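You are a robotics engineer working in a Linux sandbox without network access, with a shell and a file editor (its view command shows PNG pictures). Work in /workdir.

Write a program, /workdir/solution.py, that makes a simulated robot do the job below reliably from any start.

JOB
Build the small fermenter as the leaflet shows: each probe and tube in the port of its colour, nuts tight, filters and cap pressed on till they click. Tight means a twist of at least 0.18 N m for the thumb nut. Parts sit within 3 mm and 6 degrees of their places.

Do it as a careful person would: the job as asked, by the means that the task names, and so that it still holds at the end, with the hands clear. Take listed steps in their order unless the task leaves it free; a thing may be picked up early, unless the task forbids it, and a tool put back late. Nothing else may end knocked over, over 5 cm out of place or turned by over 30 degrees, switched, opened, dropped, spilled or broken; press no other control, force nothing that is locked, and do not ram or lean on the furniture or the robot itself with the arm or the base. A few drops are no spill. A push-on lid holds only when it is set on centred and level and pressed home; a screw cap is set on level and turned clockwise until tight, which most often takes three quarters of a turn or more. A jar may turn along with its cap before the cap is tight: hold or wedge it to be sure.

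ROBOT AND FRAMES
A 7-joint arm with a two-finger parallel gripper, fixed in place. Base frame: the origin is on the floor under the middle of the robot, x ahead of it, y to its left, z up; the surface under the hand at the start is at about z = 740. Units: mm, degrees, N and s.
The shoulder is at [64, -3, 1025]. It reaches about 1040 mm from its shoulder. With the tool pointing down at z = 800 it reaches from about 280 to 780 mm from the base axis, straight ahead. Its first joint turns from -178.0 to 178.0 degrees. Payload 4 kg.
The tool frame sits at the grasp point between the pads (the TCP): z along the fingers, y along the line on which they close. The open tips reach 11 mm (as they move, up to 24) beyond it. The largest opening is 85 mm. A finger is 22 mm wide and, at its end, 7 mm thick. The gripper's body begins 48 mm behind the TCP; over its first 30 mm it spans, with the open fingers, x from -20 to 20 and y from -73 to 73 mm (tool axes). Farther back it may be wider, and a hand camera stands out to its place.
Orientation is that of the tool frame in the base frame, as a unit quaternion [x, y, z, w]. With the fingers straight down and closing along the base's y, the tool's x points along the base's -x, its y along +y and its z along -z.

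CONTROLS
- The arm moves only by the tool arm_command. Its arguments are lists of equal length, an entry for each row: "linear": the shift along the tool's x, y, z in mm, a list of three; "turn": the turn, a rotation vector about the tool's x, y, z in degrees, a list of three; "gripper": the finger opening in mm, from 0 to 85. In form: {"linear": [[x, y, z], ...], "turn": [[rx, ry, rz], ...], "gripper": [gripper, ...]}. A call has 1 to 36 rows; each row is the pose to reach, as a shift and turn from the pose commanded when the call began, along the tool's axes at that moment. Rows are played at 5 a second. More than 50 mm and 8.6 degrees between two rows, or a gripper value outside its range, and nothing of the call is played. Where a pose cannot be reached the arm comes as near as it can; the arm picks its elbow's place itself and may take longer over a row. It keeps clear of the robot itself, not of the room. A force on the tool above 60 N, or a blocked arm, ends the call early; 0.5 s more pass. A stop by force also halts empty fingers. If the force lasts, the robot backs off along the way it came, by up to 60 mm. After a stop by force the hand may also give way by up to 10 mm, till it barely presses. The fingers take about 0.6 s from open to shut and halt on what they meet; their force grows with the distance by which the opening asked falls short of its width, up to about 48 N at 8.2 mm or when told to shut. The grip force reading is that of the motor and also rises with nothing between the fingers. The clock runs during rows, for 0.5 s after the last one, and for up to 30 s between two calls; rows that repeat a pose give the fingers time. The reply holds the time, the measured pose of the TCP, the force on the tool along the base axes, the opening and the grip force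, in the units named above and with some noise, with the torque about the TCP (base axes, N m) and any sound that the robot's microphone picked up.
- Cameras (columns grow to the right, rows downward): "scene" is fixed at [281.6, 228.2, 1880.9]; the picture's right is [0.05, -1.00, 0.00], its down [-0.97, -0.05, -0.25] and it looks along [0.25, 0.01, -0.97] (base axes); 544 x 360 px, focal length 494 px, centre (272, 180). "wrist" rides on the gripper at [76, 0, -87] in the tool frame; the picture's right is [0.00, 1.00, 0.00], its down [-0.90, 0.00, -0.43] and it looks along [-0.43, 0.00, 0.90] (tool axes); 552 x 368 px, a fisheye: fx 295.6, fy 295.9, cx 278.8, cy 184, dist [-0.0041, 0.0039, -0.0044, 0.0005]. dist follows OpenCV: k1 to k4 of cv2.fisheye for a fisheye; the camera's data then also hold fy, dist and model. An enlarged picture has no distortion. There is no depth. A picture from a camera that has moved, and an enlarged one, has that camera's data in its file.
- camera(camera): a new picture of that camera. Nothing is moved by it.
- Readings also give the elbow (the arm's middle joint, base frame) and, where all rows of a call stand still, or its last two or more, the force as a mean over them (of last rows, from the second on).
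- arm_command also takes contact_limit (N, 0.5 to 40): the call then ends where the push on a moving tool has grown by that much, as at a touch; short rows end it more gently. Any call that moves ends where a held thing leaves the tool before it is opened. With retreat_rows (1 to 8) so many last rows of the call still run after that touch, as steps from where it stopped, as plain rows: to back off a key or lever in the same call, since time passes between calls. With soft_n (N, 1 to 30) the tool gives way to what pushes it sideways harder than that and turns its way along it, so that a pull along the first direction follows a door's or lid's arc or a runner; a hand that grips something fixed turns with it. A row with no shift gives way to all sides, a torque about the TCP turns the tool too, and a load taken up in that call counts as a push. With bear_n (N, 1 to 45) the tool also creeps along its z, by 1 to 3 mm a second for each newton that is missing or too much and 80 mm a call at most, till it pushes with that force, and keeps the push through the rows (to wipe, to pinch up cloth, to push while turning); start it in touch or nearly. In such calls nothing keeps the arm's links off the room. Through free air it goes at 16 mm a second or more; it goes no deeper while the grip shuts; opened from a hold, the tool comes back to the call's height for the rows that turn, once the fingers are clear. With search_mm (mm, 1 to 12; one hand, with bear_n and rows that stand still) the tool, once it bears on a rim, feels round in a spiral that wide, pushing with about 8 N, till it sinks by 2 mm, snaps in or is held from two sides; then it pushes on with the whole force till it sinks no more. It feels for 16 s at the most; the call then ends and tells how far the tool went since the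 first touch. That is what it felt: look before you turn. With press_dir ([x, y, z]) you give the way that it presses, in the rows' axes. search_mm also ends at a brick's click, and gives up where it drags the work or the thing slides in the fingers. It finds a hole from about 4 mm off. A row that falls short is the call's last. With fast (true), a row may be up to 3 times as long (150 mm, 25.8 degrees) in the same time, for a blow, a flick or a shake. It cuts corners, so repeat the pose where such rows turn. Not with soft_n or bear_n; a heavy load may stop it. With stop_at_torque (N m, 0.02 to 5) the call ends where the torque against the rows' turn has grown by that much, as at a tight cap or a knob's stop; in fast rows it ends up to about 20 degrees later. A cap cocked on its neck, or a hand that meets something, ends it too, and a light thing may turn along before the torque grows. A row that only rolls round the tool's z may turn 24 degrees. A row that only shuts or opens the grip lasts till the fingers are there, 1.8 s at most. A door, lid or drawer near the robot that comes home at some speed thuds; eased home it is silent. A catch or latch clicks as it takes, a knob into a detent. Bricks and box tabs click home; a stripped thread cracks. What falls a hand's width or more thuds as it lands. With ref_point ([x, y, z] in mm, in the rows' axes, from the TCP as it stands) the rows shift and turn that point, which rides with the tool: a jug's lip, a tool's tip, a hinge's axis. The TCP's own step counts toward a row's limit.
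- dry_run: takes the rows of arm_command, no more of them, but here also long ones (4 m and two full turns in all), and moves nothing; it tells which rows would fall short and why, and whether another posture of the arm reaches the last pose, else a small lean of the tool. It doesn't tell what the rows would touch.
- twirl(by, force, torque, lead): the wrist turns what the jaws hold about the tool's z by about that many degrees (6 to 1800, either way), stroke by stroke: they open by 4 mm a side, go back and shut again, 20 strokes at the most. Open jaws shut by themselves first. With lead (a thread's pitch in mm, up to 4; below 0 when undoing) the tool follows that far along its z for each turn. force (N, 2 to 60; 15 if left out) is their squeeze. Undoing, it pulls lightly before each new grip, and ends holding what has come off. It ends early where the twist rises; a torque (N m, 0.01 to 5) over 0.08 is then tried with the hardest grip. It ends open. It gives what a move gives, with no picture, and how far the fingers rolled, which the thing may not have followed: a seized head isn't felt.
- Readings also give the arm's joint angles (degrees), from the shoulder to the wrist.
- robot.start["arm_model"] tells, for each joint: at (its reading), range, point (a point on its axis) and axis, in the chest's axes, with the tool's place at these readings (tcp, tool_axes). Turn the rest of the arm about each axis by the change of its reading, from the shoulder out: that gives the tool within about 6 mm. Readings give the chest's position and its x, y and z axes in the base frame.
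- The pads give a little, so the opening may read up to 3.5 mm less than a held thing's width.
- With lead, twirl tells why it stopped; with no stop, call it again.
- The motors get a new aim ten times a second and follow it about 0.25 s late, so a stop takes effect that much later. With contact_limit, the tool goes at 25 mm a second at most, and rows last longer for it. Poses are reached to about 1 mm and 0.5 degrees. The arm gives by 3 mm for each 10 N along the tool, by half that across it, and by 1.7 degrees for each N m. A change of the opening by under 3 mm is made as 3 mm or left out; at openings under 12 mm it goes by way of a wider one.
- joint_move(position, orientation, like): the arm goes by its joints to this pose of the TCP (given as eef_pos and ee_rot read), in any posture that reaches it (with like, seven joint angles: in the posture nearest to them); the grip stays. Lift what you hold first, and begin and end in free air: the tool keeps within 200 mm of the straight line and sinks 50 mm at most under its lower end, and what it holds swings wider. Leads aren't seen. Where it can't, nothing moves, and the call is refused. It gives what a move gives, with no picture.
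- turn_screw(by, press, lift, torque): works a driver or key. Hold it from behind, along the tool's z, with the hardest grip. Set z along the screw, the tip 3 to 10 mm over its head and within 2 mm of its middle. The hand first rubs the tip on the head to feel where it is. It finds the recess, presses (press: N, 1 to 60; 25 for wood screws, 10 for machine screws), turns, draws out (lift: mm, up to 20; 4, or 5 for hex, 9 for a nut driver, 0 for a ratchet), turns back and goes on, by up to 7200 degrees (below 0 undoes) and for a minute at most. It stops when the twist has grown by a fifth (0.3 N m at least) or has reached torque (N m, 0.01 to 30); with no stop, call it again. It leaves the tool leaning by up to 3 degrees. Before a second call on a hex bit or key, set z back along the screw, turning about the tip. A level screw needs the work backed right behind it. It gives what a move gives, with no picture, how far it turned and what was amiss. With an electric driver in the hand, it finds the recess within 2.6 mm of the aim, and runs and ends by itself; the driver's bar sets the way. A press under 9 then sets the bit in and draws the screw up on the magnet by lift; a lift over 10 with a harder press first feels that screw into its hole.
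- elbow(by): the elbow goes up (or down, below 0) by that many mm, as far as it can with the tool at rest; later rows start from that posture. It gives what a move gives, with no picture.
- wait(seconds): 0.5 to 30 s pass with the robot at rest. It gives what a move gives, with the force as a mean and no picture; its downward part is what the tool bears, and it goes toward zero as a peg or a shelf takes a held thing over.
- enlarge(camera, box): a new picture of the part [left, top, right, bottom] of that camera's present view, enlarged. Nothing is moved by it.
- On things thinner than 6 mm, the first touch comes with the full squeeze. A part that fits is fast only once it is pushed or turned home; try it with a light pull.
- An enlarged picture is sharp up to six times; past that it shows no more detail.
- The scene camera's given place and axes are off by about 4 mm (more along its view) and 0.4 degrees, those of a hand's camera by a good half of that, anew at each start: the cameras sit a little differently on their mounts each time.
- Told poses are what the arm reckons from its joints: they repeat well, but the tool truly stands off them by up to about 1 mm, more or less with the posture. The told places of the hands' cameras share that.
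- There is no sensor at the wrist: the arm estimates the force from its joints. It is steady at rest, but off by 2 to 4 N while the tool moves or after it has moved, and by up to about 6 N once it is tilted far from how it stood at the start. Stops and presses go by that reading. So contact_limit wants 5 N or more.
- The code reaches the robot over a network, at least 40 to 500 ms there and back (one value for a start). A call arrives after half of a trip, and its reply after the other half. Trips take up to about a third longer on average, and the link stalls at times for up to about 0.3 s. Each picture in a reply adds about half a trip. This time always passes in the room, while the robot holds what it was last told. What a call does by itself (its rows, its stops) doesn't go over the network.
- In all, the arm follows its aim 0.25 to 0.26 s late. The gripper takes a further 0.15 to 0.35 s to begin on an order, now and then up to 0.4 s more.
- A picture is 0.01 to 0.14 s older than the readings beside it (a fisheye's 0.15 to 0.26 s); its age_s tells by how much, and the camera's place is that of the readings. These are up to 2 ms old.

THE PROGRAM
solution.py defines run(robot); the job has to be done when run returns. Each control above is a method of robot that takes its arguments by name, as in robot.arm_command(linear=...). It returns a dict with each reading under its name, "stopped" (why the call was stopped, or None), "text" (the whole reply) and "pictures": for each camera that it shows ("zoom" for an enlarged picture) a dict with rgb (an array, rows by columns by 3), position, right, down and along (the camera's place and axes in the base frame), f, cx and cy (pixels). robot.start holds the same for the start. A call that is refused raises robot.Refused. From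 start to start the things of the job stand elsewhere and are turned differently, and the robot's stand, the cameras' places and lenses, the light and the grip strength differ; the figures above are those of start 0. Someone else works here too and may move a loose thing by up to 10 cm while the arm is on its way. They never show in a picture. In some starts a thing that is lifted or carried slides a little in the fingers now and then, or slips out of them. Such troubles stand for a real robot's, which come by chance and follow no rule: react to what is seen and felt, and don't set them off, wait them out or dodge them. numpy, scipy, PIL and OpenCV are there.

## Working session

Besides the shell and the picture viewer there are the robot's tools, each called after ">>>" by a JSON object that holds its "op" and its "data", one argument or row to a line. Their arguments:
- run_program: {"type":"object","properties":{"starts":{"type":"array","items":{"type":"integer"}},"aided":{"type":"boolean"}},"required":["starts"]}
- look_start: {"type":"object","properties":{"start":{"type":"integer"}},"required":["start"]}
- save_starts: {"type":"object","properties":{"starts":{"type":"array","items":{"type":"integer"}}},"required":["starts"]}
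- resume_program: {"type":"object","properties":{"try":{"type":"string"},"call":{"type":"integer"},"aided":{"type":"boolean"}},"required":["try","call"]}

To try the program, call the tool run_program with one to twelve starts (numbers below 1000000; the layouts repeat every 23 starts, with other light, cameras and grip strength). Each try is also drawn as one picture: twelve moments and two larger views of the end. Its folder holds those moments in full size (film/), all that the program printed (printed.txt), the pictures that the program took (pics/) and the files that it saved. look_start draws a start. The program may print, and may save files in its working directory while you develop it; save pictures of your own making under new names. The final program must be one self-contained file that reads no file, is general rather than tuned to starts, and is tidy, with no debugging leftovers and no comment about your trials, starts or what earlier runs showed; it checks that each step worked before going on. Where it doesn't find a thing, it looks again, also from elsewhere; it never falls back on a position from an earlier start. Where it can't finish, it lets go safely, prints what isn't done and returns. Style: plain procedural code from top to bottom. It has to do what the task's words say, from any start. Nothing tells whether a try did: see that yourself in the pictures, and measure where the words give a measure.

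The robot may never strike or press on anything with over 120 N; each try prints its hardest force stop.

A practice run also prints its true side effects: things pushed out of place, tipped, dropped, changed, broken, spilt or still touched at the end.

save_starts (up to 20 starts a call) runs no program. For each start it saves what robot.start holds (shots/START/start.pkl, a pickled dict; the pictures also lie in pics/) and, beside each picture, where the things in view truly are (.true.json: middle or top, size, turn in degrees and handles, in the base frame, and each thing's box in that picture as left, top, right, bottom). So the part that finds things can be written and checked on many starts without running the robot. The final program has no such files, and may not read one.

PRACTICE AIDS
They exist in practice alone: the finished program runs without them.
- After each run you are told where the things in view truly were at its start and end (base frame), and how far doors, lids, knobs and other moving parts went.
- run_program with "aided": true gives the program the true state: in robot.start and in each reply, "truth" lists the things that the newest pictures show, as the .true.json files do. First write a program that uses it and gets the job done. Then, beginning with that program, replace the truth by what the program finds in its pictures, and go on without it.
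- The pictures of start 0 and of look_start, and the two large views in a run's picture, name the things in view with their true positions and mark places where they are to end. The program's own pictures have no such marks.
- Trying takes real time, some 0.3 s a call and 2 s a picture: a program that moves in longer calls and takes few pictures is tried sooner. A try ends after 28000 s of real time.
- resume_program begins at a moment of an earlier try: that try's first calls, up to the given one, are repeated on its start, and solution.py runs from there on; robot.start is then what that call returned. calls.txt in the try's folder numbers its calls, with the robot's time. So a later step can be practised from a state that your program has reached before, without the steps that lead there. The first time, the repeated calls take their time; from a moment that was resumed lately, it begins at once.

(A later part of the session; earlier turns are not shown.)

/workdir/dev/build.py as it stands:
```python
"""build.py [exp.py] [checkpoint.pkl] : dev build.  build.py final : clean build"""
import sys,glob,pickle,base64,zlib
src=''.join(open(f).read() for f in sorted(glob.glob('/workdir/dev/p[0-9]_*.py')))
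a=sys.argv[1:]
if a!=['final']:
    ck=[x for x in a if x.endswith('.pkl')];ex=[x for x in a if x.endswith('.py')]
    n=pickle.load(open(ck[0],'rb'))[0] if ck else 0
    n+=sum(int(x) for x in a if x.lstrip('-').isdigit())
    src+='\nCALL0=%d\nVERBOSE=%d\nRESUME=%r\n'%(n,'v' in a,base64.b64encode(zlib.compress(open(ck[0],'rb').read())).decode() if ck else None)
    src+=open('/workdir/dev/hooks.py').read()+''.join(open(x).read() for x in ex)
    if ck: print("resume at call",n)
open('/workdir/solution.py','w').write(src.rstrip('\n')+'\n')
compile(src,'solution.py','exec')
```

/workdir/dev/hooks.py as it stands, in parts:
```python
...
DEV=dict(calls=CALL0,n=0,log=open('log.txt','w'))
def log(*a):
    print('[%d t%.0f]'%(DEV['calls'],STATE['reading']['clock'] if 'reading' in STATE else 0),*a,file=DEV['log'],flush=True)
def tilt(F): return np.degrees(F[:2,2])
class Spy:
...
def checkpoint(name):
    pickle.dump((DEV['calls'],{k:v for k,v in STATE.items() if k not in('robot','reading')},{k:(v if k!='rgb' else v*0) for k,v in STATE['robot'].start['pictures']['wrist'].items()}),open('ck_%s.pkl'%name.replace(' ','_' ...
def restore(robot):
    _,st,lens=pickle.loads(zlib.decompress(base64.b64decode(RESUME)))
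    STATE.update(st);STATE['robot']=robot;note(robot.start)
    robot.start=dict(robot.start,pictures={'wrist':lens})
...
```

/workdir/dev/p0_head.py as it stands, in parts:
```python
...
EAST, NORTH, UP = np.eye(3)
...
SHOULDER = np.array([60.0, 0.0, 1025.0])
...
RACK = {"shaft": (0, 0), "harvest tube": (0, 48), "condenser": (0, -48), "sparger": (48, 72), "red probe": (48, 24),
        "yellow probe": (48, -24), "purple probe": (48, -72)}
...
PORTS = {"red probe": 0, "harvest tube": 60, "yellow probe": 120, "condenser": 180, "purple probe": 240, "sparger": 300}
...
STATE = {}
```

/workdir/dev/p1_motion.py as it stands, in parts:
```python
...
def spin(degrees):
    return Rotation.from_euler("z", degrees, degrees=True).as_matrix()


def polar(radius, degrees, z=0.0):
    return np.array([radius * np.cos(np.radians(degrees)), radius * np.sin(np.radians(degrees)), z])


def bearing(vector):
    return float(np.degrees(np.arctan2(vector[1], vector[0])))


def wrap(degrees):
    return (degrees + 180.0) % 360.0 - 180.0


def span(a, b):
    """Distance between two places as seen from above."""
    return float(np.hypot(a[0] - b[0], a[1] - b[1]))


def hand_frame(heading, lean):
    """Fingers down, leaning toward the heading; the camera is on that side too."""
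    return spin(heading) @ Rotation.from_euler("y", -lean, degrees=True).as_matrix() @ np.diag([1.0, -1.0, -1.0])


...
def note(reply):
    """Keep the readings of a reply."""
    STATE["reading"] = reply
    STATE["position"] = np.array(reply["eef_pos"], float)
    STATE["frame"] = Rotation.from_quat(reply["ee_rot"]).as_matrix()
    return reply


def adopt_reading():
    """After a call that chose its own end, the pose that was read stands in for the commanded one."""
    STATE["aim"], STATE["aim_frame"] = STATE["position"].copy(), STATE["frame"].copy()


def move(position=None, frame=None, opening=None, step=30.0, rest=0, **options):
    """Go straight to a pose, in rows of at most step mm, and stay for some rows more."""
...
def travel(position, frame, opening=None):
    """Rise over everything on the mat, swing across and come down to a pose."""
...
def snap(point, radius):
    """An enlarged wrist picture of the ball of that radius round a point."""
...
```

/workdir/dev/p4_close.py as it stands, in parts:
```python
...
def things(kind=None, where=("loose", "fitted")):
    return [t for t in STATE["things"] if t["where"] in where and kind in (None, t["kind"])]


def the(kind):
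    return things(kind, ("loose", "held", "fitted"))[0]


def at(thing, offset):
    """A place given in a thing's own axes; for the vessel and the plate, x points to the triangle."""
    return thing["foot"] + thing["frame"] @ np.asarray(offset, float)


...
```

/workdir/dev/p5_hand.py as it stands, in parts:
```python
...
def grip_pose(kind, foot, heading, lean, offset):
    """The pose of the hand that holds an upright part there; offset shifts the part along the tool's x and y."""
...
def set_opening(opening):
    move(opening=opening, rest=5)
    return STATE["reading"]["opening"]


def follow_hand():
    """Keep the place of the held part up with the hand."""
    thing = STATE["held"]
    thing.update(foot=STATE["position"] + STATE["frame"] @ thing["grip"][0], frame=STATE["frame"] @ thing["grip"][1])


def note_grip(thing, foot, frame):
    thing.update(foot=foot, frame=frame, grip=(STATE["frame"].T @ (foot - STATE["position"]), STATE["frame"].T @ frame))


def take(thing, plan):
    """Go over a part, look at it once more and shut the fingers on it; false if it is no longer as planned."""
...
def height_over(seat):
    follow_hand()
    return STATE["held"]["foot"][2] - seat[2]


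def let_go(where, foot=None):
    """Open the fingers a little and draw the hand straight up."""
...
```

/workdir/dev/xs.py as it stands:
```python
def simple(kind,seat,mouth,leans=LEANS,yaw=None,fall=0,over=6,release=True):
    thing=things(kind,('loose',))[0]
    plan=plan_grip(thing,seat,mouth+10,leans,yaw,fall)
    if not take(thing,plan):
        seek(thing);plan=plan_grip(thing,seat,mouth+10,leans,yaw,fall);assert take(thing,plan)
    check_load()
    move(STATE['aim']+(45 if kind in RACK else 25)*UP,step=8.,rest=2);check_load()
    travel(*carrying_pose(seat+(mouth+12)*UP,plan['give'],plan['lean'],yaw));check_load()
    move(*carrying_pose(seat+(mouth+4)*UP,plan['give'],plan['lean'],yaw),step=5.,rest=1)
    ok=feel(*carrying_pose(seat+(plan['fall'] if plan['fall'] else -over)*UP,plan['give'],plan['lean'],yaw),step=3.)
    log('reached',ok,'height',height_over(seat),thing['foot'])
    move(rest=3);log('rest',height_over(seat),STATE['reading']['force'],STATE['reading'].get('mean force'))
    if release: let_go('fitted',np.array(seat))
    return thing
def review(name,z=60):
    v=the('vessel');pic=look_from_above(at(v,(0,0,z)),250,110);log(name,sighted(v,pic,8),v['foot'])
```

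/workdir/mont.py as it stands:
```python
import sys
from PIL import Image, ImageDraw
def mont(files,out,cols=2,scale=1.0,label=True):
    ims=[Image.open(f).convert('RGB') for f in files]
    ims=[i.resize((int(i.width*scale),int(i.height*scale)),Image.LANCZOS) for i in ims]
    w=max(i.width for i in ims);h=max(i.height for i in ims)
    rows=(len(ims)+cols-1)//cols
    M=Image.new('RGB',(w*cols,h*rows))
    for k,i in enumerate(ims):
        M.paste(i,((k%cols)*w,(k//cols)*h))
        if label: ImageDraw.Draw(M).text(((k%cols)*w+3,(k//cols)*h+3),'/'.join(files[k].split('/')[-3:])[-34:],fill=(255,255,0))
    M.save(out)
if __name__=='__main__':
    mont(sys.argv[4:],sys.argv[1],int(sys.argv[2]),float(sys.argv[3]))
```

```bash
cd /workdir && python - <<'E'
s=open('/workdir/dev/p5_hand.py').read()
s=s.replace("    move(opening=opening, rest=5)\n","    move(opening=opening)\n")
s=s.replace("    note_grip(thing, foot, frame)\n    return True\n\n\ndef carrying","    if kind in RACK or kind in ('plate','gasket'): note_grip(thing, foot, frame)\n    return True\n\n\ndef carrying")
open('/workdir/dev/p5_hand.py','w').write(s)
s=open('/workdir/dev/hooks.py').read()
s=s.replace("print('[%d t%.0f]'%(DEV['calls'],STATE['reading']['clock'] if 'reading' in STATE else 0)","print('[%d t%.0f w%.0f]'%(DEV['calls'],STATE['reading']['clock'] if 'reading' in STATE else 0,time.time()%10000)")
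open('/workdir/dev/hooks.py','w').write(s)
E
cat > dev/x2.py <<'E'
def roll(degrees, **options):
    count = int(np.ceil(abs(degrees) / 23.0))
    turns = [[0.0, 0.0, degrees * (i + 1) / count] for i in range(count)]
    reply = note(STATE["robot"].arm_command(linear=[[0.0] * 3] * count, turn=turns, gripper=[STATE["opening"]] * count, **options))
    STATE["aim_frame"] = STATE["aim_frame"] @ spin(degrees)
    if reply["stopped"]:
        STATE["aim_frame"] = STATE["aim_frame"] @ spin(bearing(STATE["aim_frame"].T @ STATE["frame"][:, 0]))
    return reply
def run(robot):
    robot=Spy(robot);restore(robot);adopt_reading()
    v=the('vessel')
    seat=at(v,polar(72,50,120))
    r=note(robot.twirl(by=720,force=20,torque=0.26,lead=1.0));adopt_reading();log(r['text'].split('\n')[-4:])
    STATE['held'].update(where='fitted',foot=seat);STATE['held']=None;STATE['opening']=38.
    move(STATE['aim']+30*UP);review('nut',120);checkpoint('nut1')
    seat=at(v,polar(72,310,120))
    t=simple('nut',seat,16,leans=(0,),over=0,release=False)
    h=height_over(seat);out=bearing(seat-SHOULDER);p=STATE['aim'].copy();p[:2]=seat[:2]
    for i in range(10):
        set_opening(33);hd=wrap(bearing(STATE['aim_frame'][:,0])-out)
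        move(p-.4*UP,hand_frame(hd+out,0),opening=33)
        roll(hd-150);set_opening(16)
        r=roll(300,stop_at_torque=.25);log('q',r['joint angles'],STATE['position']-p)
        p=p-300/360*UP;h-=300/360
        if r['stopped']:break
    log('h',h)
    r=note(robot.twirl(by=360,force=20,torque=0.26,lead=1.0));adopt_reading();log(r['text'].split('\n')[-4:])
    STATE['held'].update(where='fitted',foot=seat);STATE['held']=None;STATE['opening']=38.
    move(STATE['aim']+30*UP);review('nut',120);checkpoint('nut2')
E
python dev/build.py dev/xs.py dev/x2.py runs/017_start0/ck_tight.pkl -1
```

```text
resume at call 241
```

>>> {"op": "resume_program", "data": {
  "try": "017_start0",
  "call": 241,
  "aided": true
}}

```text
start 0: the program crashed; ended at 620 s after 7 calls; force stops 0; side effects: none; picture: runs/018_start0/film.png
truly, at the start (base frame, mm): fermenter vessel middle [603.0, 162.0, 808.0], turned -96.0 degrees; stirrer shaft middle [669.0, -58.0, 812.0], turned -92.0 degrees; impeller middle [421.0, 414.0, 749.0], turned 115.0 degrees; impeller middle [579.0, -166.0, 749.0], turned -56.0 degrees; spacer sleeve middle [412.0, 135.0, 750.0], turned -161.0 degrees; gasket ring middle [557.0, -37.0, 754.0], turned -96.0 degrees; head plate middle [619.0, 414.0, 756.0], turned 38.0 degrees; air sparger middle [720.0, 12.0, 811.0], turned -92.0 degrees; harvest tube middle [670.0, -10.0, 803.0], turned -92.0 degrees; acidity probe middle [717.0, -35.0, 801.0], turned -92.0 degrees; oxygen probe middle [716.0, -83.0, 801.0], turned -92.0 degrees; temperature probe middle [715.0, -131.0, 801.0], turned -92.0 degrees; exhaust condenser middle [667.0, -106.0, 793.0], turned -92.0 degrees; stirrer motor middle [632.0, 705.0, 776.0],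 turned 111.0 degrees; thumb nut middle [398.0, 190.0, 747.0], turned 23.0 degrees; thumb nut middle [480.0, 622.0, 747.0], turned 14.0 degrees
truly, at the end (base frame, mm): fermenter vessel middle [603.0, 162.0, 808.0], turned -95.0 degrees; stirrer shaft middle [603.0, 162.0, 823.0], turned -71.0 degrees; impeller middle [604.0, 162.0, 827.0], turned 110.0 degrees; head plate middle [603.0, 161.0, 866.0], turned -95.0 degrees; air sparger middle [720.0, 12.0, 811.0], turned -92.0 degrees; harvest tube middle [670.0, -10.0, 803.0], turned -92.0 degrees; acidity probe middle [717.0, -35.0, 801.0], turned -92.0 degrees; oxygen probe middle [716.0, -83.0, 801.0], turned -92.0 degrees; temperature probe middle [715.0, -131.0, 801.0], turned -92.0 degrees; exhaust condenser middle [667.0, -106.0, 793.0], turned -92.0 degrees; stirrer motor middle [632.0, 705.0, 776.0], turned 111.0 degrees; thumb nut middle [552.0, 111.0, 867.0], turned -60.0 degrees; thumb nut middle [480.0, 622.0, 747.0], turned 14.0 degrees; thumb nut middle [381.0, 295.0, 747.0], turned -172.0 degrees; air filter middle [459.0, 494.0, 753.0], turned 14.0 degrees; exhaust filter middle [566.0, 627.0, 753.0], turned 78.0 degrees
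Traceback (most recent call last):
  File "solution.py", line 1115, in run
    t=simple('nut',seat,16,leans=(0,),over=0,release=False)
  File "solution.py", line 1086, in simple
    if not take(thing,plan):
           ~~~~^^^^^^^^^^^^
  File "solution.py", line 1076, in g
    t=time.time();r=f(*a,**k);log(name,*[x['kind'] if isinstance(x,dict) and 'kind' in x else x for x in a if isinstance(x,str) or isinstance(x,dict) and 'kind' in x],'->',show(r),'%.1fs'%(time.time()-t));return r
                    ~^^^^^^^^
  File "solution.py", line 935, in take
    position, frame = grip_pose(kind, before, plan["take"], plan["lean"], plan["offset"])
                                              ~~~~^^^^^^^^
TypeError: 'NoneType' object is not subscriptable
```

```bash
cd /workdir; d=$(ls -d runs/* | tail -1); echo $d; cat $d/log.txt | grep -v "    twirl\|set_open\|  fit" | cut -c1-330; cat $d/printed.txt | tail -5
```

```text
runs/018_start0
[242 t611 w6746] ['chest axes: [[1.0, 0.0, 0.0], [0.0, 1.0, 0.0], [0.0, 0.0, 1.0]]', 'fingers rolled: 193.0', 'strokes: 4', 'stopped: the twist at the wrist rose to the torque asked for']
[248 t620 w6751] nut False [602.76 161.65 740.  ]
[248 t620 w6751] == checkpoint nut1
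[248 t620 w6751] plan_grip nut -> None 0.0s
                    ~^^^^^^^^
  File "solution.py", line 935, in take
    position, frame = grip_pose(kind, before, plan["take"], plan["lean"], plan["offset"])
                                              ~~~~^^^^^^^^
TypeError: 'NoneType' object is not subscriptable
```

```bash
cd /workdir && python - <<'E'
s=open('/workdir/dev/x2.py').read()
a=s.index("    seat=at(v,polar(72,50,120))");b=s.index("    seat=at(v,polar(72,310,120))")
s=s[:a]+s[b:]
s=s.replace("300/360*UP;h-=300/360","1.04*UP;h-=1.04").replace("lead=1.0","lead=1.25").replace("[-4:]","[-3:]")
open('/workdir/dev/x2.py','w').write(s)
s=open('/workdir/dev/xs.py').read()
s=s.replace("thing=things(kind,('loose',))[0]","thing=min(things(kind,('loose',)),key=lambda t:span(t['foot'],SHOULDER))")
open('/workdir/dev/xs.py','w').write(s)
E
python dev/build.py dev/xs.py dev/x2.py runs/018_start0/ck_nut1.pkl
```

```text
resume at call 248
```

>>> {"op": "resume_program", "data": {
  "try": "018_start0",
  "call": 248,
  "aided": true
}}

```text
start 0: the program ran to its end; ended at 788 s after 65 calls; force stops 0; side effects: none; picture: runs/019_start0/film.png
truly, at the start (base frame, mm): fermenter vessel middle [603.0, 162.0, 808.0], turned -96.0 degrees; stirrer shaft middle [669.0, -58.0, 812.0], turned -92.0 degrees; impeller middle [421.0, 414.0, 749.0], turned 115.0 degrees; impeller middle [579.0, -166.0, 749.0], turned -56.0 degrees; spacer sleeve middle [412.0, 135.0, 750.0], turned -161.0 degrees; gasket ring middle [557.0, -37.0, 754.0], turned -96.0 degrees; head plate middle [619.0, 414.0, 756.0], turned 38.0 degrees; air sparger middle [720.0, 12.0, 811.0], turned -92.0 degrees; harvest tube middle [670.0, -10.0, 803.0], turned -92.0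 degrees; acidity probe middle [717.0, -35.0, 801.0], turned -92.0 degrees; oxygen probe middle [716.0, -83.0, 801.0], turned -92.0 degrees; temperature probe middle [715.0, -131.0, 801.0], turned -92.0 degrees; exhaust condenser middle [667.0, -106.0, 793.0], turned -92.0 degrees; stirrer motor middle [632.0, 705.0, 776.0], turned 111.0 degrees; thumb nut middle [398.0, 190.0, 747.0], turned 23.0 degrees; thumb nut middle [480.0, 622.0, 747.0], turned 14.0 degrees
truly, at the end (base frame, mm): fermenter vessel middle [603.0, 162.0, 808.0], turned -95.0 degrees; stirrer shaft middle [603.0, 162.0, 823.0], turned -71.0 degrees; impeller middle [604.0, 162.0, 827.0], turned 110.0 degrees; head plate middle [603.0, 161.0, 866.0], turned -96.0 degrees; air sparger middle [720.0, 12.0, 811.0], turned -92.0 degrees; harvest tube middle [670.0, -10.0, 803.0], turned -92.0 degrees; acidity probe middle [717.0, -35.0, 801.0], turned -92.0 degrees; oxygen probe middle [716.0, -83.0, 801.0], turned -92.0 degrees; temperature probe middle [715.0, -131.0, 801.0], turned -92.0 degrees; exhaust condenser middle [667.0, -106.0, 793.0], turned -92.0 degrees; stirrer motor middle [632.0, 705.0, 776.0], turned 111.0 degrees; thumb nut middle [552.0, 111.0, 867.0], turned -58.0 degrees; thumb nut middle [480.0, 622.0, 747.0], turned 14.0 degrees; thumb nut middle [562.0, 221.0, 867.0], turned 152.0 degrees; air filter middle [459.0, 494.0, 753.0], turned 14.0 degrees; exhaust filter middle [566.0, 627.0, 753.0], turned 78.0 degrees
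```

```bash
cd /workdir; d=$(ls -d runs/* | tail -1); echo $d; cat $d/log.txt | grep -v "    twirl\|set_open\|  fit" | cut -c1-250; cat $d/printed.txt | tail -5
```

```text
runs/019_start0
[248 t620 w7038] plan_grip nut -> {'cost': 2.1, 'lean': 0.0, 'offset': (0, 0), 'take': 40.0, 'give': 350.0, 'fall': 0.0} 0.4s
[254 t628 w7044]     arm_command {'contact_limit': 8.0} pos [380.5 294.6 767.3] F [-0.2, 0.6, -2.0] M [-0.17, -0.17, 0.05] op 40.0 
[256 t632 w7045] take nut -> True 6.8s
[257 t632 w7046] check_load -> (True, array([-0.19,  0.01, 27.1 ]), array([ -0.11,  -0.04, -57.3 ])) 0.8s
[259 t634 w7048] check_load -> (True, array([-0.19,  0.01, 27.1 ]), array([ -0.11,  -0.04, -57.3 ])) 0.8s
[263 t642 w7056] check_load -> (True, array([-0.19,  0.01, 27.1 ]), array([ -0.11,  -0.04, -57.3 ])) 0.9s
[265 t643 w7061]     arm_command {'contact_limit': 8.0} pos [562.  221.3 894.2] F [-1.3, 0.5, -0.7] M [-0.07, -0.27, 0.1] op 26.0 stopped in row 7: the force on the tool changed by as much as was asked; the commanded pose now lies on the row's line, 
[265 t645 w7061] reached False height 7.100915868303218 [561.66 221.45 867.1 ]
[266 t647 w7064] rest 7.100915868303218 [-1.1, 0.5, -1.0] [-1.18, 0.51, -0.92]
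[271 t654 w7090]     arm_command {'stop_at_torque': 0.25} pos [561.7 220.4 892.3] F [0.3, -1.3, -1.0] M [0.12, -0.06, -0.06] op 25.6 
[271 t662 w7090] q [54.2, 51.2, 61.7, 79.3, -44.9, 75.7, -117.4] [-0.18 -0.52 -1.9 ]
[276 t671 w7116]     arm_command {'stop_at_torque': 0.25} pos [562.1 220.8 891.2] F [1.4, 1.2, -2.6] M [0.32, -0.01, -0.09] op 25.6 
[276 t678 w7116] q [54.7, 52.1, 63.3, 79.3, -46.5, 76.5, -116.1] [ 0.22 -0.12 -1.96]
[281 t687 w7146]     arm_command {'stop_at_torque': 0.25} pos [562.5 221.4 890.3] F [0.4, 1.8, -1.2] M [0.19, -0.17, 0.02] op 25.6 
[281 t695 w7146] q [54.1, 51.4, 61.6, 79.3, -45.3, 75.4, -117.4] [ 0.62  0.48 -1.82]
[286 t704 w7169]     arm_command {'stop_at_torque': 0.25} pos [562.2 221.  889.9] F [-0.9, 0.9, -1.0] M [0.13, -0.09, -0.03] op 25.6 
[286 t709 w7169] q [58.1, 58.9, 76.7, 79.7, -57.0, 84.1, -110.2] [ 0.32  0.08 -1.18]
[291 t717 w7199]     arm_command {'stop_at_torque': 0.25} pos [562.2 221.  888.3] F [0.5, 3.1, -1.0] M [-0.03, -0.03, -0.14] op 25.6 
[291 t725 w7199] q [54.7, 52.2, 63.1, 79.7, -46.7, 75.9, -116.0] [ 0.32  0.08 -1.74]
[296 t734 w7235]     arm_command {'stop_at_torque': 0.25} pos [562.  220.9 887.5] F [-0.1, 0.3, -2.9] M [0.05, -0.07, -0.01] op 25.6 
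[296 t741 w7235] q [56.7, 55.6, 70.0, 79.7, -52.0, 79.7, -112.9] [ 0.12 -0.02 -1.5 ]
[301 t751 w7266]     arm_command {'stop_at_torque': 0.25} pos [562.  221.  886.3] F [0.2, 1.9, -1.4] M [0.19, 0.11, 0.05] op 25.2 
[301 t756 w7266] q [54.7, 52.4, 63.1, 79.8, -46.7, 75.7, -116.0] [ 0.12  0.08 -1.66]
[306 t764 w7285]     arm_command {'stop_at_torque': 0.25} pos [562.  221.  886.1] F [0.0, 0.4, -1.0] M [0.03, -0.23, -0.32] op 25.2 stopped in row 3: the torque grew by the amount asked; the commanded pose is now the measured one
[306 t766 w7285] q [0.8, 48.3, -44.7, 77.0, 34.2, 68.4, 89.8] [ 0.12  0.08 -0.82]
[306 t766 w7285] h -1.219084131696782
[307 t777 w7314] ['fingers rolled: 1.0', 'strokes: 2', 'stopped: the twist at the wrist rose to the torque asked for']
[313 t788 w7322] nut False [602.76 161.65 740.  ]
[313 t788 w7322] == checkpoint nut2
```

```bash
cd /workdir
python - <<'E'
s=open('/workdir/dev/x2.py').read()
s=s[:s.index('def run')]+'''def run(robot):
    robot=Spy(robot);restore(robot);adopt_reading()
    v=the('vessel')
    seat=at(v,polar(72,310,120));out=bearing(seat-SHOULDER)
    def pose(h): return grip_pose('nut',seat,out+h,15,(0,0))
    p,F=pose(-50);travel(p+25*UP,F,opening=34.);move(p,step=6.);set_opening(16)
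    def arc(a,b,step=8.,**o):
        n=int(np.ceil(abs(b-a)/step));P=[pose(a+(b-a)*(i+1)/n) for i in range(n)];A=STATE['aim_frame']
        r=note(robot.arm_command(linear=[(A.T@(p-STATE['aim'])).tolist() for p,F in P],turn=[Rotation.from_matrix(A.T@F).as_rotvec(degrees=True).tolist() for p,F in P],gripper=[STATE['opening']]*n,**o))
        STATE['aim'],STATE['aim_frame']=P[-1]
        if r['stopped']:adopt_reading()
        return r
    arc(-50,60)
    for a in range(60,-80,-10):
        arc(a,a-10,5.);r=STATE['reading'];log(a-10,r['moment'],r['force'],'%.1f'%wrap(bearing(STATE['frame'][:,0])-out),'SOUND' if 'sound' in r['text'] else '')
    set_opening(34);move(STATE['aim']+30*UP)
    p,F=grip_pose('nut',seat,out,0,(0,0));move(p+30*UP,F);move(p,step=6.)
    for tq in (.5,.8,1.2):
        r=note(robot.twirl(by=90,force=40,torque=tq,lead=1.25));adopt_reading();log(tq,r['moment'],r['text'].split('\\n')[-3:])
'''
open('/workdir/dev/x2.py','w').write(s)
E
python dev/build.py dev/xs.py dev/x2.py runs/019_start0/ck_nut2.pkl
```

```text
resume at call 313
```

>>> {"op": "resume_program", "data": {
  "try": "019_start0",
  "call": 313,
  "aided": true
}}

```text
start 0: the program ran to its end; ended at 855 s after 27 calls; force stops 0; side effects: none; picture: runs/020_start0/film.png
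truly, at the start (base frame, mm): fermenter vessel middle [603.0, 162.0, 808.0], turned -96.0 degrees; stirrer shaft middle [669.0, -58.0, 812.0], turned -92.0 degrees; impeller middle [421.0, 414.0, 749.0], turned 115.0 degrees; impeller middle [579.0, -166.0, 749.0], turned -56.0 degrees; spacer sleeve middle [412.0, 135.0, 750.0], turned -161.0 degrees; gasket ring middle [557.0, -37.0, 754.0], turned -96.0 degrees; head plate middle [619.0, 414.0, 756.0], turned 38.0 degrees; air sparger middle [720.0, 12.0, 811.0], turned -92.0 degrees; harvest tube middle [670.0, -10.0, 803.0], turned -92.0 degrees; acidity probe middle [717.0, -35.0, 801.0], turned -92.0 degrees; oxygen probe middle [716.0, -83.0, 801.0], turned -92.0 degrees; temperature probe middle [715.0, -131.0, 801.0], turned -92.0 degrees; exhaust condenser middle [667.0, -106.0, 793.0], turned -92.0 degrees; stirrer motor middle [632.0, 705.0, 776.0], turned 111.0 degrees; thumb nut middle [398.0, 190.0, 747.0], turned 23.0 degrees; thumb nut middle [480.0, 622.0, 747.0], turned 14.0 degrees
truly, at the end (base frame, mm): fermenter vessel middle [603.0, 162.0, 808.0], turned -95.0 degrees; stirrer shaft middle [603.0, 162.0, 823.0], turned -71.0 degrees; impeller middle [604.0, 162.0, 827.0], turned 110.0 degrees; head plate middle [603.0, 161.0, 866.0], turned -96.0 degrees; air sparger middle [720.0, 12.0, 811.0], turned -92.0 degrees; harvest tube middle [670.0, -10.0, 803.0], turned -92.0 degrees; acidity probe middle [717.0, -35.0, 801.0], turned -92.0 degrees; oxygen probe middle [716.0, -83.0, 801.0], turned -92.0 degrees; temperature probe middle [715.0, -131.0, 801.0], turned -92.0 degrees; exhaust condenser middle [667.0, -106.0, 793.0], turned -92.0 degrees; stirrer motor middle [632.0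, 705.0, 776.0], turned 111.0 degrees; thumb nut middle [552.0, 111.0, 867.0], turned -58.0 degrees; thumb nut middle [480.0, 622.0, 747.0], turned 14.0 degrees; thumb nut middle [562.0, 221.0, 867.0], turned 136.0 degrees; air filter middle [459.0, 494.0, 753.0], turned 14.0 degrees; exhaust filter middle [566.0, 627.0, 753.0], turned 78.0 degrees
```

```bash
cd /workdir; d=$(ls -d runs/* | tail -1); echo $d; cat $d/log.txt | grep -v "    twirl\|set_open\|  fit" | cut -c1-250; cat $d/printed.txt | tail -5
```

```text
runs/020_start0
[320 t803 w7757] 50 [-0.25, 0.13, -0.07] [2.2, 1.8, -0.7] 50.0 
[321 t804 w7761] 40 [-0.15, -0.18, 0.08] [1.4, 0.2, -1.1] 40.1 
[322 t805 w7765] 30 [-0.31, -0.21, 0.08] [0.5, 1.2, 0.7] 30.0 
[323 t806 w7770] 20 [-0.24, -0.14, -0.07] [0.6, 1.0, 0.4] 20.0 
[324 t807 w7774] 10 [-0.06, -0.06, 0.03] [0.0, -1.0, 0.1] 10.0 
[325 t808 w7778] 0 [-0.1, -0.16, 0.0] [-0.2, -0.8, 0.0] -0.2 
[326 t809 w7782] -10 [-0.14, -0.13, 0.13] [0.6, -1.1, -0.2] -10.0 
[327 t810 w7785] -20 [0.01, -0.44, 0.22] [-1.4, -0.8, -1.9] -19.7 
[328 t812 w7789] -30 [-0.03, -0.38, 0.31] [-0.8, -0.9, -1.0] -29.7 
[329 t812 w7793] -40 [-0.34, -0.14, 0.37] [-0.2, -0.4, 0.8] -39.2 
[330 t814 w7796] -50 [-0.47, -0.09, 0.3] [0.6, 0.4, -1.7] -49.4 
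[331 t815 w7799] -60 [-0.01, -0.27, 0.1] [-0.8, -1.2, -0.4] -59.6 
[332 t816 w7802] -70 [-0.09, -0.38, 0.32] [-0.6, 1.1, -0.6] -69.3 
[333 t817 w7805] -80 [0.27, -0.24, 0.35] [-0.6, -1.0, -0.6] -79.2 
[338 t836 w7848] 0.5 [-0.21, -0.33, 0.0] ['fingers rolled: 11.0', 'strokes: 2', 'stopped: the twist at the wrist rose to the torque asked for']
[339 t846 w7876] 0.8 [0.0, -0.18, -0.09] ['chest axes: [[1.0, 0.0, 0.0], [0.0, 1.0, 0.0], [0.0, 0.0, 1.0]]', 'fingers rolled: 90.0', 'strokes: 2']
[340 t855 w7901] 1.2 [-0.07, -0.14, -0.04] ['chest axes: [[1.0, 0.0, 0.0], [0.0, 1.0, 0.0], [0.0, 0.0, 1.0]]', 'fingers rolled: 90.0', 'strokes: 2']
```

```bash
cd /workdir
cat > dev/x2.py <<'E'
def press(name,n,**o):
    r=move(rest=o.pop('rest',10),bear_n=n,press_dir=(STATE['aim_frame'].T@-UP).tolist(),**o);follow_hand();log('pressed',name,n,STATE['held']['foot'],r.get('mean force'))
def run(robot):
    robot=Spy(robot);restore(robot)
    v=the('plate');log(v['foot'])
    for kind,depth in (('purple probe',74),('yellow probe',74),('red probe',74),('condenser',29),('harvest tube',83),('sparger',98)):
        seat=at(v,polar(37,PORTS[kind],16-depth))
        t=simple(kind,seat,depth,over=3,release=False)
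        if kind in('purple probe','condenser','sparger'):
            press(kind,15);press(kind,30)
        pic=snap(seat+depth*UP,30);cv2.imwrite('g_%s.jpg'%kind[:3],pic['rgb'][...,::-1])
        let_go('fitted',np.r_[seat[:2],t['foot'][2]])
    review('probes',130);checkpoint('probes')
E
python dev/build.py dev/xs.py dev/x2.py runs/014_start0/ck_plate.pkl
```

```text
resume at call 214
```

>>> {"op": "resume_program", "data": {
  "try": "014_start0",
  "call": 214,
  "aided": true
}}

```text
start 0: the program ran to its end; ended at 651 s after 142 calls; force stops 0; side effects: none; picture: runs/021_start0/film.png
truly, at the start (base frame, mm): fermenter vessel middle [603.0, 162.0, 808.0], turned -96.0 degrees; stirrer shaft middle [669.0, -58.0, 812.0], turned -92.0 degrees; impeller middle [421.0, 414.0, 749.0], turned 115.0 degrees; impeller middle [579.0, -166.0, 749.0], turned -56.0 degrees; spacer sleeve middle [412.0, 135.0, 750.0], turned -161.0 degrees; gasket ring middle [557.0, -37.0, 754.0], turned -96.0 degrees; head plate middle [619.0, 414.0, 756.0], turned 38.0 degrees; air sparger middle [720.0, 12.0, 811.0], turned -92.0 degrees; harvest tube middle [670.0, -10.0, 803.0], turned -92.0 degrees; acidity probe middle [717.0, -35.0, 801.0], turned -92.0 degrees; oxygen probe middle [716.0, -83.0, 801.0], turned -92.0 degrees; temperature probe middle [715.0, -131.0, 801.0], turned -92.0 degrees; exhaust condenser middle [667.0, -106.0, 793.0], turned -92.0 degrees; stirrer motor middle [632.0, 705.0, 776.0], turned 111.0 degrees; thumb nut middle [398.0, 190.0, 747.0], turned 23.0 degrees; thumb nut middle [480.0, 622.0, 747.0], turned 14.0 degrees
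truly, at the end (base frame, mm): fermenter vessel middle [604.0, 162.0, 808.0], turned -96.0 degrees; stirrer shaft middle [604.0, 162.0, 823.0], turned -72.0 degrees; impeller middle [604.0, 162.0, 827.0], turned 110.0 degrees; head plate middle [604.0, 161.0, 866.0], turned -95.0 degrees; air sparger middle [589.0, 194.0, 831.0], turned 69.0 degrees; harvest tube middle [582.0, 130.0, 839.0], turned -73.0 degrees; acidity probe middle [568.0, 164.0, 847.0], turned 48.0 degrees; oxygen probe middle [620.0, 127.0, 847.0], turned -73.0 degrees; temperature probe middle [625.0, 191.0, 847.0], turned 10.0 degrees; exhaust condenser middle [641.0, 158.0, 883.0], turned -58.0 degrees; stirrer motor middle [632.0, 705.0, 776.0], turned 111.0 degrees; thumb nut middle [398.0, 190.0, 747.0], turned 23.0 degrees; thumb nut middle [480.0, 622.0, 747.0], turned 14.0 degrees; thumb nut middle [381.0, 295.0, 747.0], turned -172.0 degrees; air filter middle [459.0, 494.0, 753.0], turned 14.0 degrees; exhaust filter middle [566.0, 627.0, 753.0], turned 78.0 degrees
```

```bash
cd /workdir; d=$(ls -d runs/* | tail -1); echo $d; cat $d/log.txt | grep -v "set_open\|check_load\|take " | sed 's/the force on the tool changed.*//' | cut -c1-250; cat $d/printed.txt | tail -5
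```

```text
runs/021_start0
[214 t389 w7980] [602.76 161.65 850.  ]
[214 t389 w7981] plan_grip purple probe -> {'cost': 1.4, 'lean': 10.0, 'offset': (0, 0), 'take': 290.0, 'give': 30.0, 'fall': 0.0} 0.6s
[218 t398 w7986]   fit f218_001 [ 714.4  -130.44  745.  ] d [ 0.94 -0.8   0.  ] tilt [ 0.2  -0.58] yaw 0.0 s 0.50
[220 t399 w7987]     arm_command {'contact_limit': 8.0} pos [ 714.8 -131.7  852.4] F [-0.7, -0.3, -1.5] M [-0.05, -0.08, 0.01] op 31.6 
[223 t404 w7990]   fit f223_002 [ 713.93 -129.09  744.86] d [-0.57  1.31 -0.14] tilt [ 0.44 -0.74] yaw -0.0 s 0.38
[225 t406 w7994]   fit f225_003 [ 713.52 -129.04  789.48] d [-0.24 -0.67 -0.85] tilt [ 0.25 -0.41] yaw -0.0 s 0.41
[229 t414 w8001]   fit f229_004 [624.16 191.6  877.65] d [ 0.09 -0.42 -0.65] tilt [-0.47 -0.03] yaw 99.8 s 0.46
[231 t416 w8016]     arm_command {'contact_limit': 8.0} pos [626.2 192.8 899. ] F [-2.7, 0.0, 0.9] M [-0.09, 0.11, -0.06] op 17.6 
[231 t422 w8016] reached True height -2.458176185141042 [623.57 192.12 789.54]
[232 t423 w8020] rest -2.458176185141042 [-2.8, 0.0, 0.7] [-2.74, -0.03, 0.73]
[233 t423 w8029]     arm_command {'bear_n': 15, 'press_dir': [-0.17544641667899527, 0.0023417460742658314, 0.9844861965003999]} pos [626.1 192.7 898.9] F [-5.5, -1.1, 14.3] M [-0.17, 0.29, -0.06] op 17.6 
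[233 t426 w8029] pressed purple probe 15 [624.32 192.28 789.42] [-5.54, -1.18, 13.03]
[234 t426 w8038]     arm_command {'bear_n': 30, 'press_dir': [-0.18223063214152413, 0.003045982934890605, 0.9832510964637979]} pos [627.1 193.1 896.2] F [-10.5, -3.0, 28.0] M [-0.13, 0.14, -0.08] op 17.6 
[234 t429 w8038] pressed purple probe 30 [626.21 192.71 786.71] [-10.27, -2.83, 27.05]
[237 t433 w8047] plan_grip yellow probe -> {'cost': 2.2, 'lean': 15.0, 'offset': (0, 0), 'take': 310.0, 'give': 330.0, 'fall': 0.0} 1.1s
[242 t442 w8052]   fit f242_005 [715.37 -82.17 745.  ] d [ 0.24 -0.5   0.  ] tilt [ 0.26 -0.42] yaw 0.0 s 0.57
[244 t443 w8054]     arm_command {'contact_limit': 8.0} pos [715.8 -83.3 853.2] F [-0.9, 1.0, -1.2] M [-0.29, -0.33, -0.05] op 32.4 
[247 t448 w8057]   fit f247_006 [714.02 -80.15 743.48] d [-1.2   2.14 -1.52] tilt [ 0.82 -1.59] yaw 0.1 s 0.44
[249 t450 w8060]   fit f249_007 [713.98 -80.2  787.5 ] d [-0.6  -1.02 -1.03] tilt [ 0.86 -1.37] yaw -0.0 s 0.51
[253 t457 w8067]   fit f253_008 [618.94 126.52 877.05] d [ 0.48 -0.62 -0.63] tilt [-0.41  0.31] yaw 19.7 s 0.50
[255 t458 w8084]     arm_command {'contact_limit': 8.0} pos [618.8 127.5 900.1] F [-1.3, 0.9, -0.5] M [0.03, -0.16, 0.09] op 17.6 
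[255 t464 w8084] reached True height -3.6193335141949774 [618.02 128.2  788.38]
[256 t466 w8087] rest -2.919461298379815 [-1.3, 0.6, -0.4] [-1.26, 0.71, -0.48]
[259 t469 w8092] plan_grip red probe -> {'cost': 2.2, 'lean': -8.0, 'offset': (0, 0), 'take': 240.0, 'give': 20.0, 'fall': 0.0} 1.0s
[264 t478 w8098]   fit f264_009 [718.48 -33.76 745.  ] d [ 1.68 -0.07  0.  ] tilt [-0.39 -0.2 ] yaw -0.0 s 0.45
[266 t479 w8099]     arm_command {'contact_limit': 8.0} pos [718.6 -33.9 852.6] F [-0.1, 0.0, -0.1] M [-0.12, -0.2, -0.02] op 32.4 
[269 t484 w8102]   fit f269_010 [719.51 -31.93 744.54] d [ 0.52  2.12 -0.46] tilt [-0.32 -1.19] yaw 0.1 s 0.43
[271 t486 w8105]   fit f271_011 [719.44 -32.39 789.06] d [ 0.13  0.19 -0.3 ] tilt [-0.42 -1.22] yaw -0.0 s 0.51
[275 t496 w8114]   fit f275_012 [566.55 163.72 877.76] d [ 0.3  -0.8   0.11] tilt [-0.37  0.21] yaw 139.6 s 0.60
[277 t498 w8128]     arm_command {'contact_limit': 8.0} pos [565.8 164.3 898.8] F [-0.5, -0.2, 1.5] M [0.0, -0.06, -0.13] op 18.0 
[277 t504 w8128] reached True height -1.7793441186653354 [565.24 164.79 790.22]
[278 t505 w8131] rest -1.7793441186653354 [-0.2, -0.2, 1.8] [-0.29, -0.23, 1.89]
[281 t508 w8136] plan_grip condenser -> {'cost': 0.2, 'lean': 0.0, 'offset': (0, 0), 'take': 350.0, 'give': 20.0, 'fall': 0.0} 0.3s
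[286 t516 w8140]   fit f286_013 [ 665.02 -104.68  745.  ] d [-1.31 -0.71  0.  ] tilt [ 1.1  -0.39] yaw 0.0 s 0.61
[288 t517 w8142]     arm_command {'contact_limit': 8.0} pos [ 666.2 -104.5  831.5] F [-0.6, 0.1, -0.7] M [-0.14, -0.13, 0.01] op 36.4 
[291 t522 w8145]   fit f291_014 [ 664.32 -104.08  744.25] d [-0.73  0.45 -0.75] tilt [ 0.95 -0.77] yaw 0.0 s 0.43
[293 t525 w8149]   fit f293_015 [ 664.62 -104.02  789.34] d [-0.7  -0.85 -0.  ] tilt [ 0.96 -0.51] yaw -0.1 s 0.44
[297 t532 w8155]   fit f297_016 [640.25 156.44 877.49] d [ 0.2  -1.24 -0.19] tilt [-0.18  0.6 ] yaw 29.7 s 0.44
[299 t533 w8162]     arm_command {'contact_limit': 8.0} pos [640.3 158.  921.4] F [-1.6, 1.0, -1.3] M [-0.25, -0.38, -0.01] op 22.4 
[299 t536 w8162] reached True height -3.0782689241045773 [640.   158.28 833.92]
[300 t538 w8165] rest -2.778268924104509 [-1.7, 0.9, -1.3] [-1.74, 1.03, -1.26]
[301 t538 w8174]     arm_command {'bear_n': 15, 'press_dir': [-0.01847284641046281, -6.785215624852233e-05, 0.9998293601118043]} pos [640.4 157.9 921.1] F [-6.0, -0.5, 14.9] M [-0.22, -0.03, 0.0] op 22.4 
[301 t540 w8174] pressed condenser 15 [640.79 158.3  833.62] [-5.31, -0.31, 12.56]
[302 t540 w8184]     arm_command {'bear_n': 30, 'press_dir': [-0.028267745590289692, -0.0008759921160709557, 0.9996000035999678]} pos [642.7 158.9 919.8] F [-7.3, -1.8, 28.9] M [-0.08, -0.27, -0.1] op 22.0 
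[302 t543 w8184] pressed condenser 30 [644.41 159.89 832.34] [-7.78, -1.7, 27.36]
[305 t547 w8196] plan_grip harvest tube -> {'cost': 5.1, 'lean': 0.0, 'offset': (0, 0), 'take': 0.0, 'give': 20.0, 'fall': 0.0} 3.2s
[310 t557 w8202]   fit f310_017 [670.38 -10.   745.  ] d [ 0.7  -1.97  0.  ] tilt [-0.12  0.13] yaw 0.0 s 0.53
[312 t559 w8204]     arm_command {'contact_limit': 8.0} pos [670.4 -10.  857.1] F [-0.7, 0.1, 0.0] M [-0.07, -0.31, -0.01] op 32.0 
[315 t563 w8206]   fit f315_018 [668.17  -9.44 744.25] d [-2.21  0.75 -0.74] tilt [ 0.76 -0.48] yaw 0.0 s 0.36
[317 t566 w8209]   fit f317_019 [668.5   -9.29 788.84] d [ 0.76 -0.82 -0.4 ] tilt [ 0.14 -0.49] yaw 0.0 s 0.49
[321 t571 w8214]   fit f321_020 [581.58 130.74 878.39] d [-0.33 -1.08 -0.01] tilt [-0.33  0.22] yaw 19.8 s 0.48
[323 t572 w8221]     arm_command {'contact_limit': 8.0} pos [582.2 131.5 893.8] F [0.9, 0.6, 0.4] M [-0.11, 0.02, 0.01] op 18.0 
[323 t579 w8221] reached True height -3.1740207340487814 [582.02 131.21 779.83]
[324 t580 w8223] rest -2.7740207340486904 [1.0, 0.7, 0.4] [1.01, 0.62, 0.39]
[327 t583 w8229] plan_grip sparger -> {'cost': 7.2, 'lean': -8.0, 'offset': (3.5, 0), 'take': 130.0, 'give': 290.0, 'fall': 0.0} 2.3s
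[332 t597 w8236]   fit f332_021 [720.65  10.34 745.  ] d [ 2.17 -3.94  0.  ] tilt [0.   0.48] yaw -0.0 s 0.56
[334 t598 w8238]     arm_command {'contact_limit': 8.0} pos [723.2   8.9 873.1] F [-0.2, 0.2, -0.3] M [-0.06, -0.17, -0.04] op 32.4 
[337 t602 w8240]   fit f337_022 [721.09   8.93 744.1 ] d [-0.03 -1.8  -0.91] tilt [-0.1   0.87] yaw -0.0 s 0.42
[339 t605 w8243]   fit f339_023 [720.42   9.09 788.34] d [-0.33  0.09 -0.5 ] tilt [0.08 0.49] yaw -0.1 s 0.53
[343 t621 w8257]   fit f343_024 [586.36 196.5  877.38] d [-0.84  1.04 -0.41] tilt [ 0.27 -0.35] yaw 159.8 s 0.63
[345 t623 w8272]     arm_command {'contact_limit': 8.0} pos [586.5 198.8 895.4] F [2.8, 2.9, 0.7] M [0.0, 0.13, 0.06] op 17.6 
[345 t631 w8272] reached True height -3.1324899349457382 [587.48 197.05 764.87]
[346 t632 w8276] rest -3.3349515633244664 [1.8, 3.6, -0.1] [1.8, 3.7, -0.13]
[347 t632 w8285]     arm_command {'bear_n': 15, 'press_dir': [0.12983297271805633, -0.005920483901034921, 0.9915182030934027]} pos [586.8 198.6 894.1] F [-2.5, 0.9, 14.8] M [-0.14, 0.03, 0.0] op 17.6 
[347 t635 w8285] pressed sparger 15 [589.08 196.89 763.58] [-2.07, 1.26, 13.19]
[348 t635 w8294]     arm_command {'bear_n': 30, 'press_dir': [0.12965642477373474, 0.004133822245643438, 0.9915503633343767]} pos [587.4 198.7 891.2] F [-5.4, -1.7, 30.2] M [-0.05, 0.11, 0.0] op 17.6 
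[348 t638 w8294] pressed sparger 30 [590.05 197.06 760.69] [-5.69, -1.55, 27.4]
[356 t651 w8312]   fit f356_025 [603.05 161.68 740.  ] d [0.3  0.03 0.  ] tilt [0. 0.] yaw 174.5 s 0.45
[356 t651 w8312] probes False [602.76 161.65 740.  ]
[356 t651 w8312] == checkpoint probes
```

```bash
cd /workdir && d=runs/021_start0; python mont.py v/s.png 3 0.8 $d/f249_007.jpg $d/f253_008.jpg $d/f293_015.jpg $d/f317_019.jpg $d/f339_023.jpg $d/f356_025.jpg
```

```text
(no output)
```

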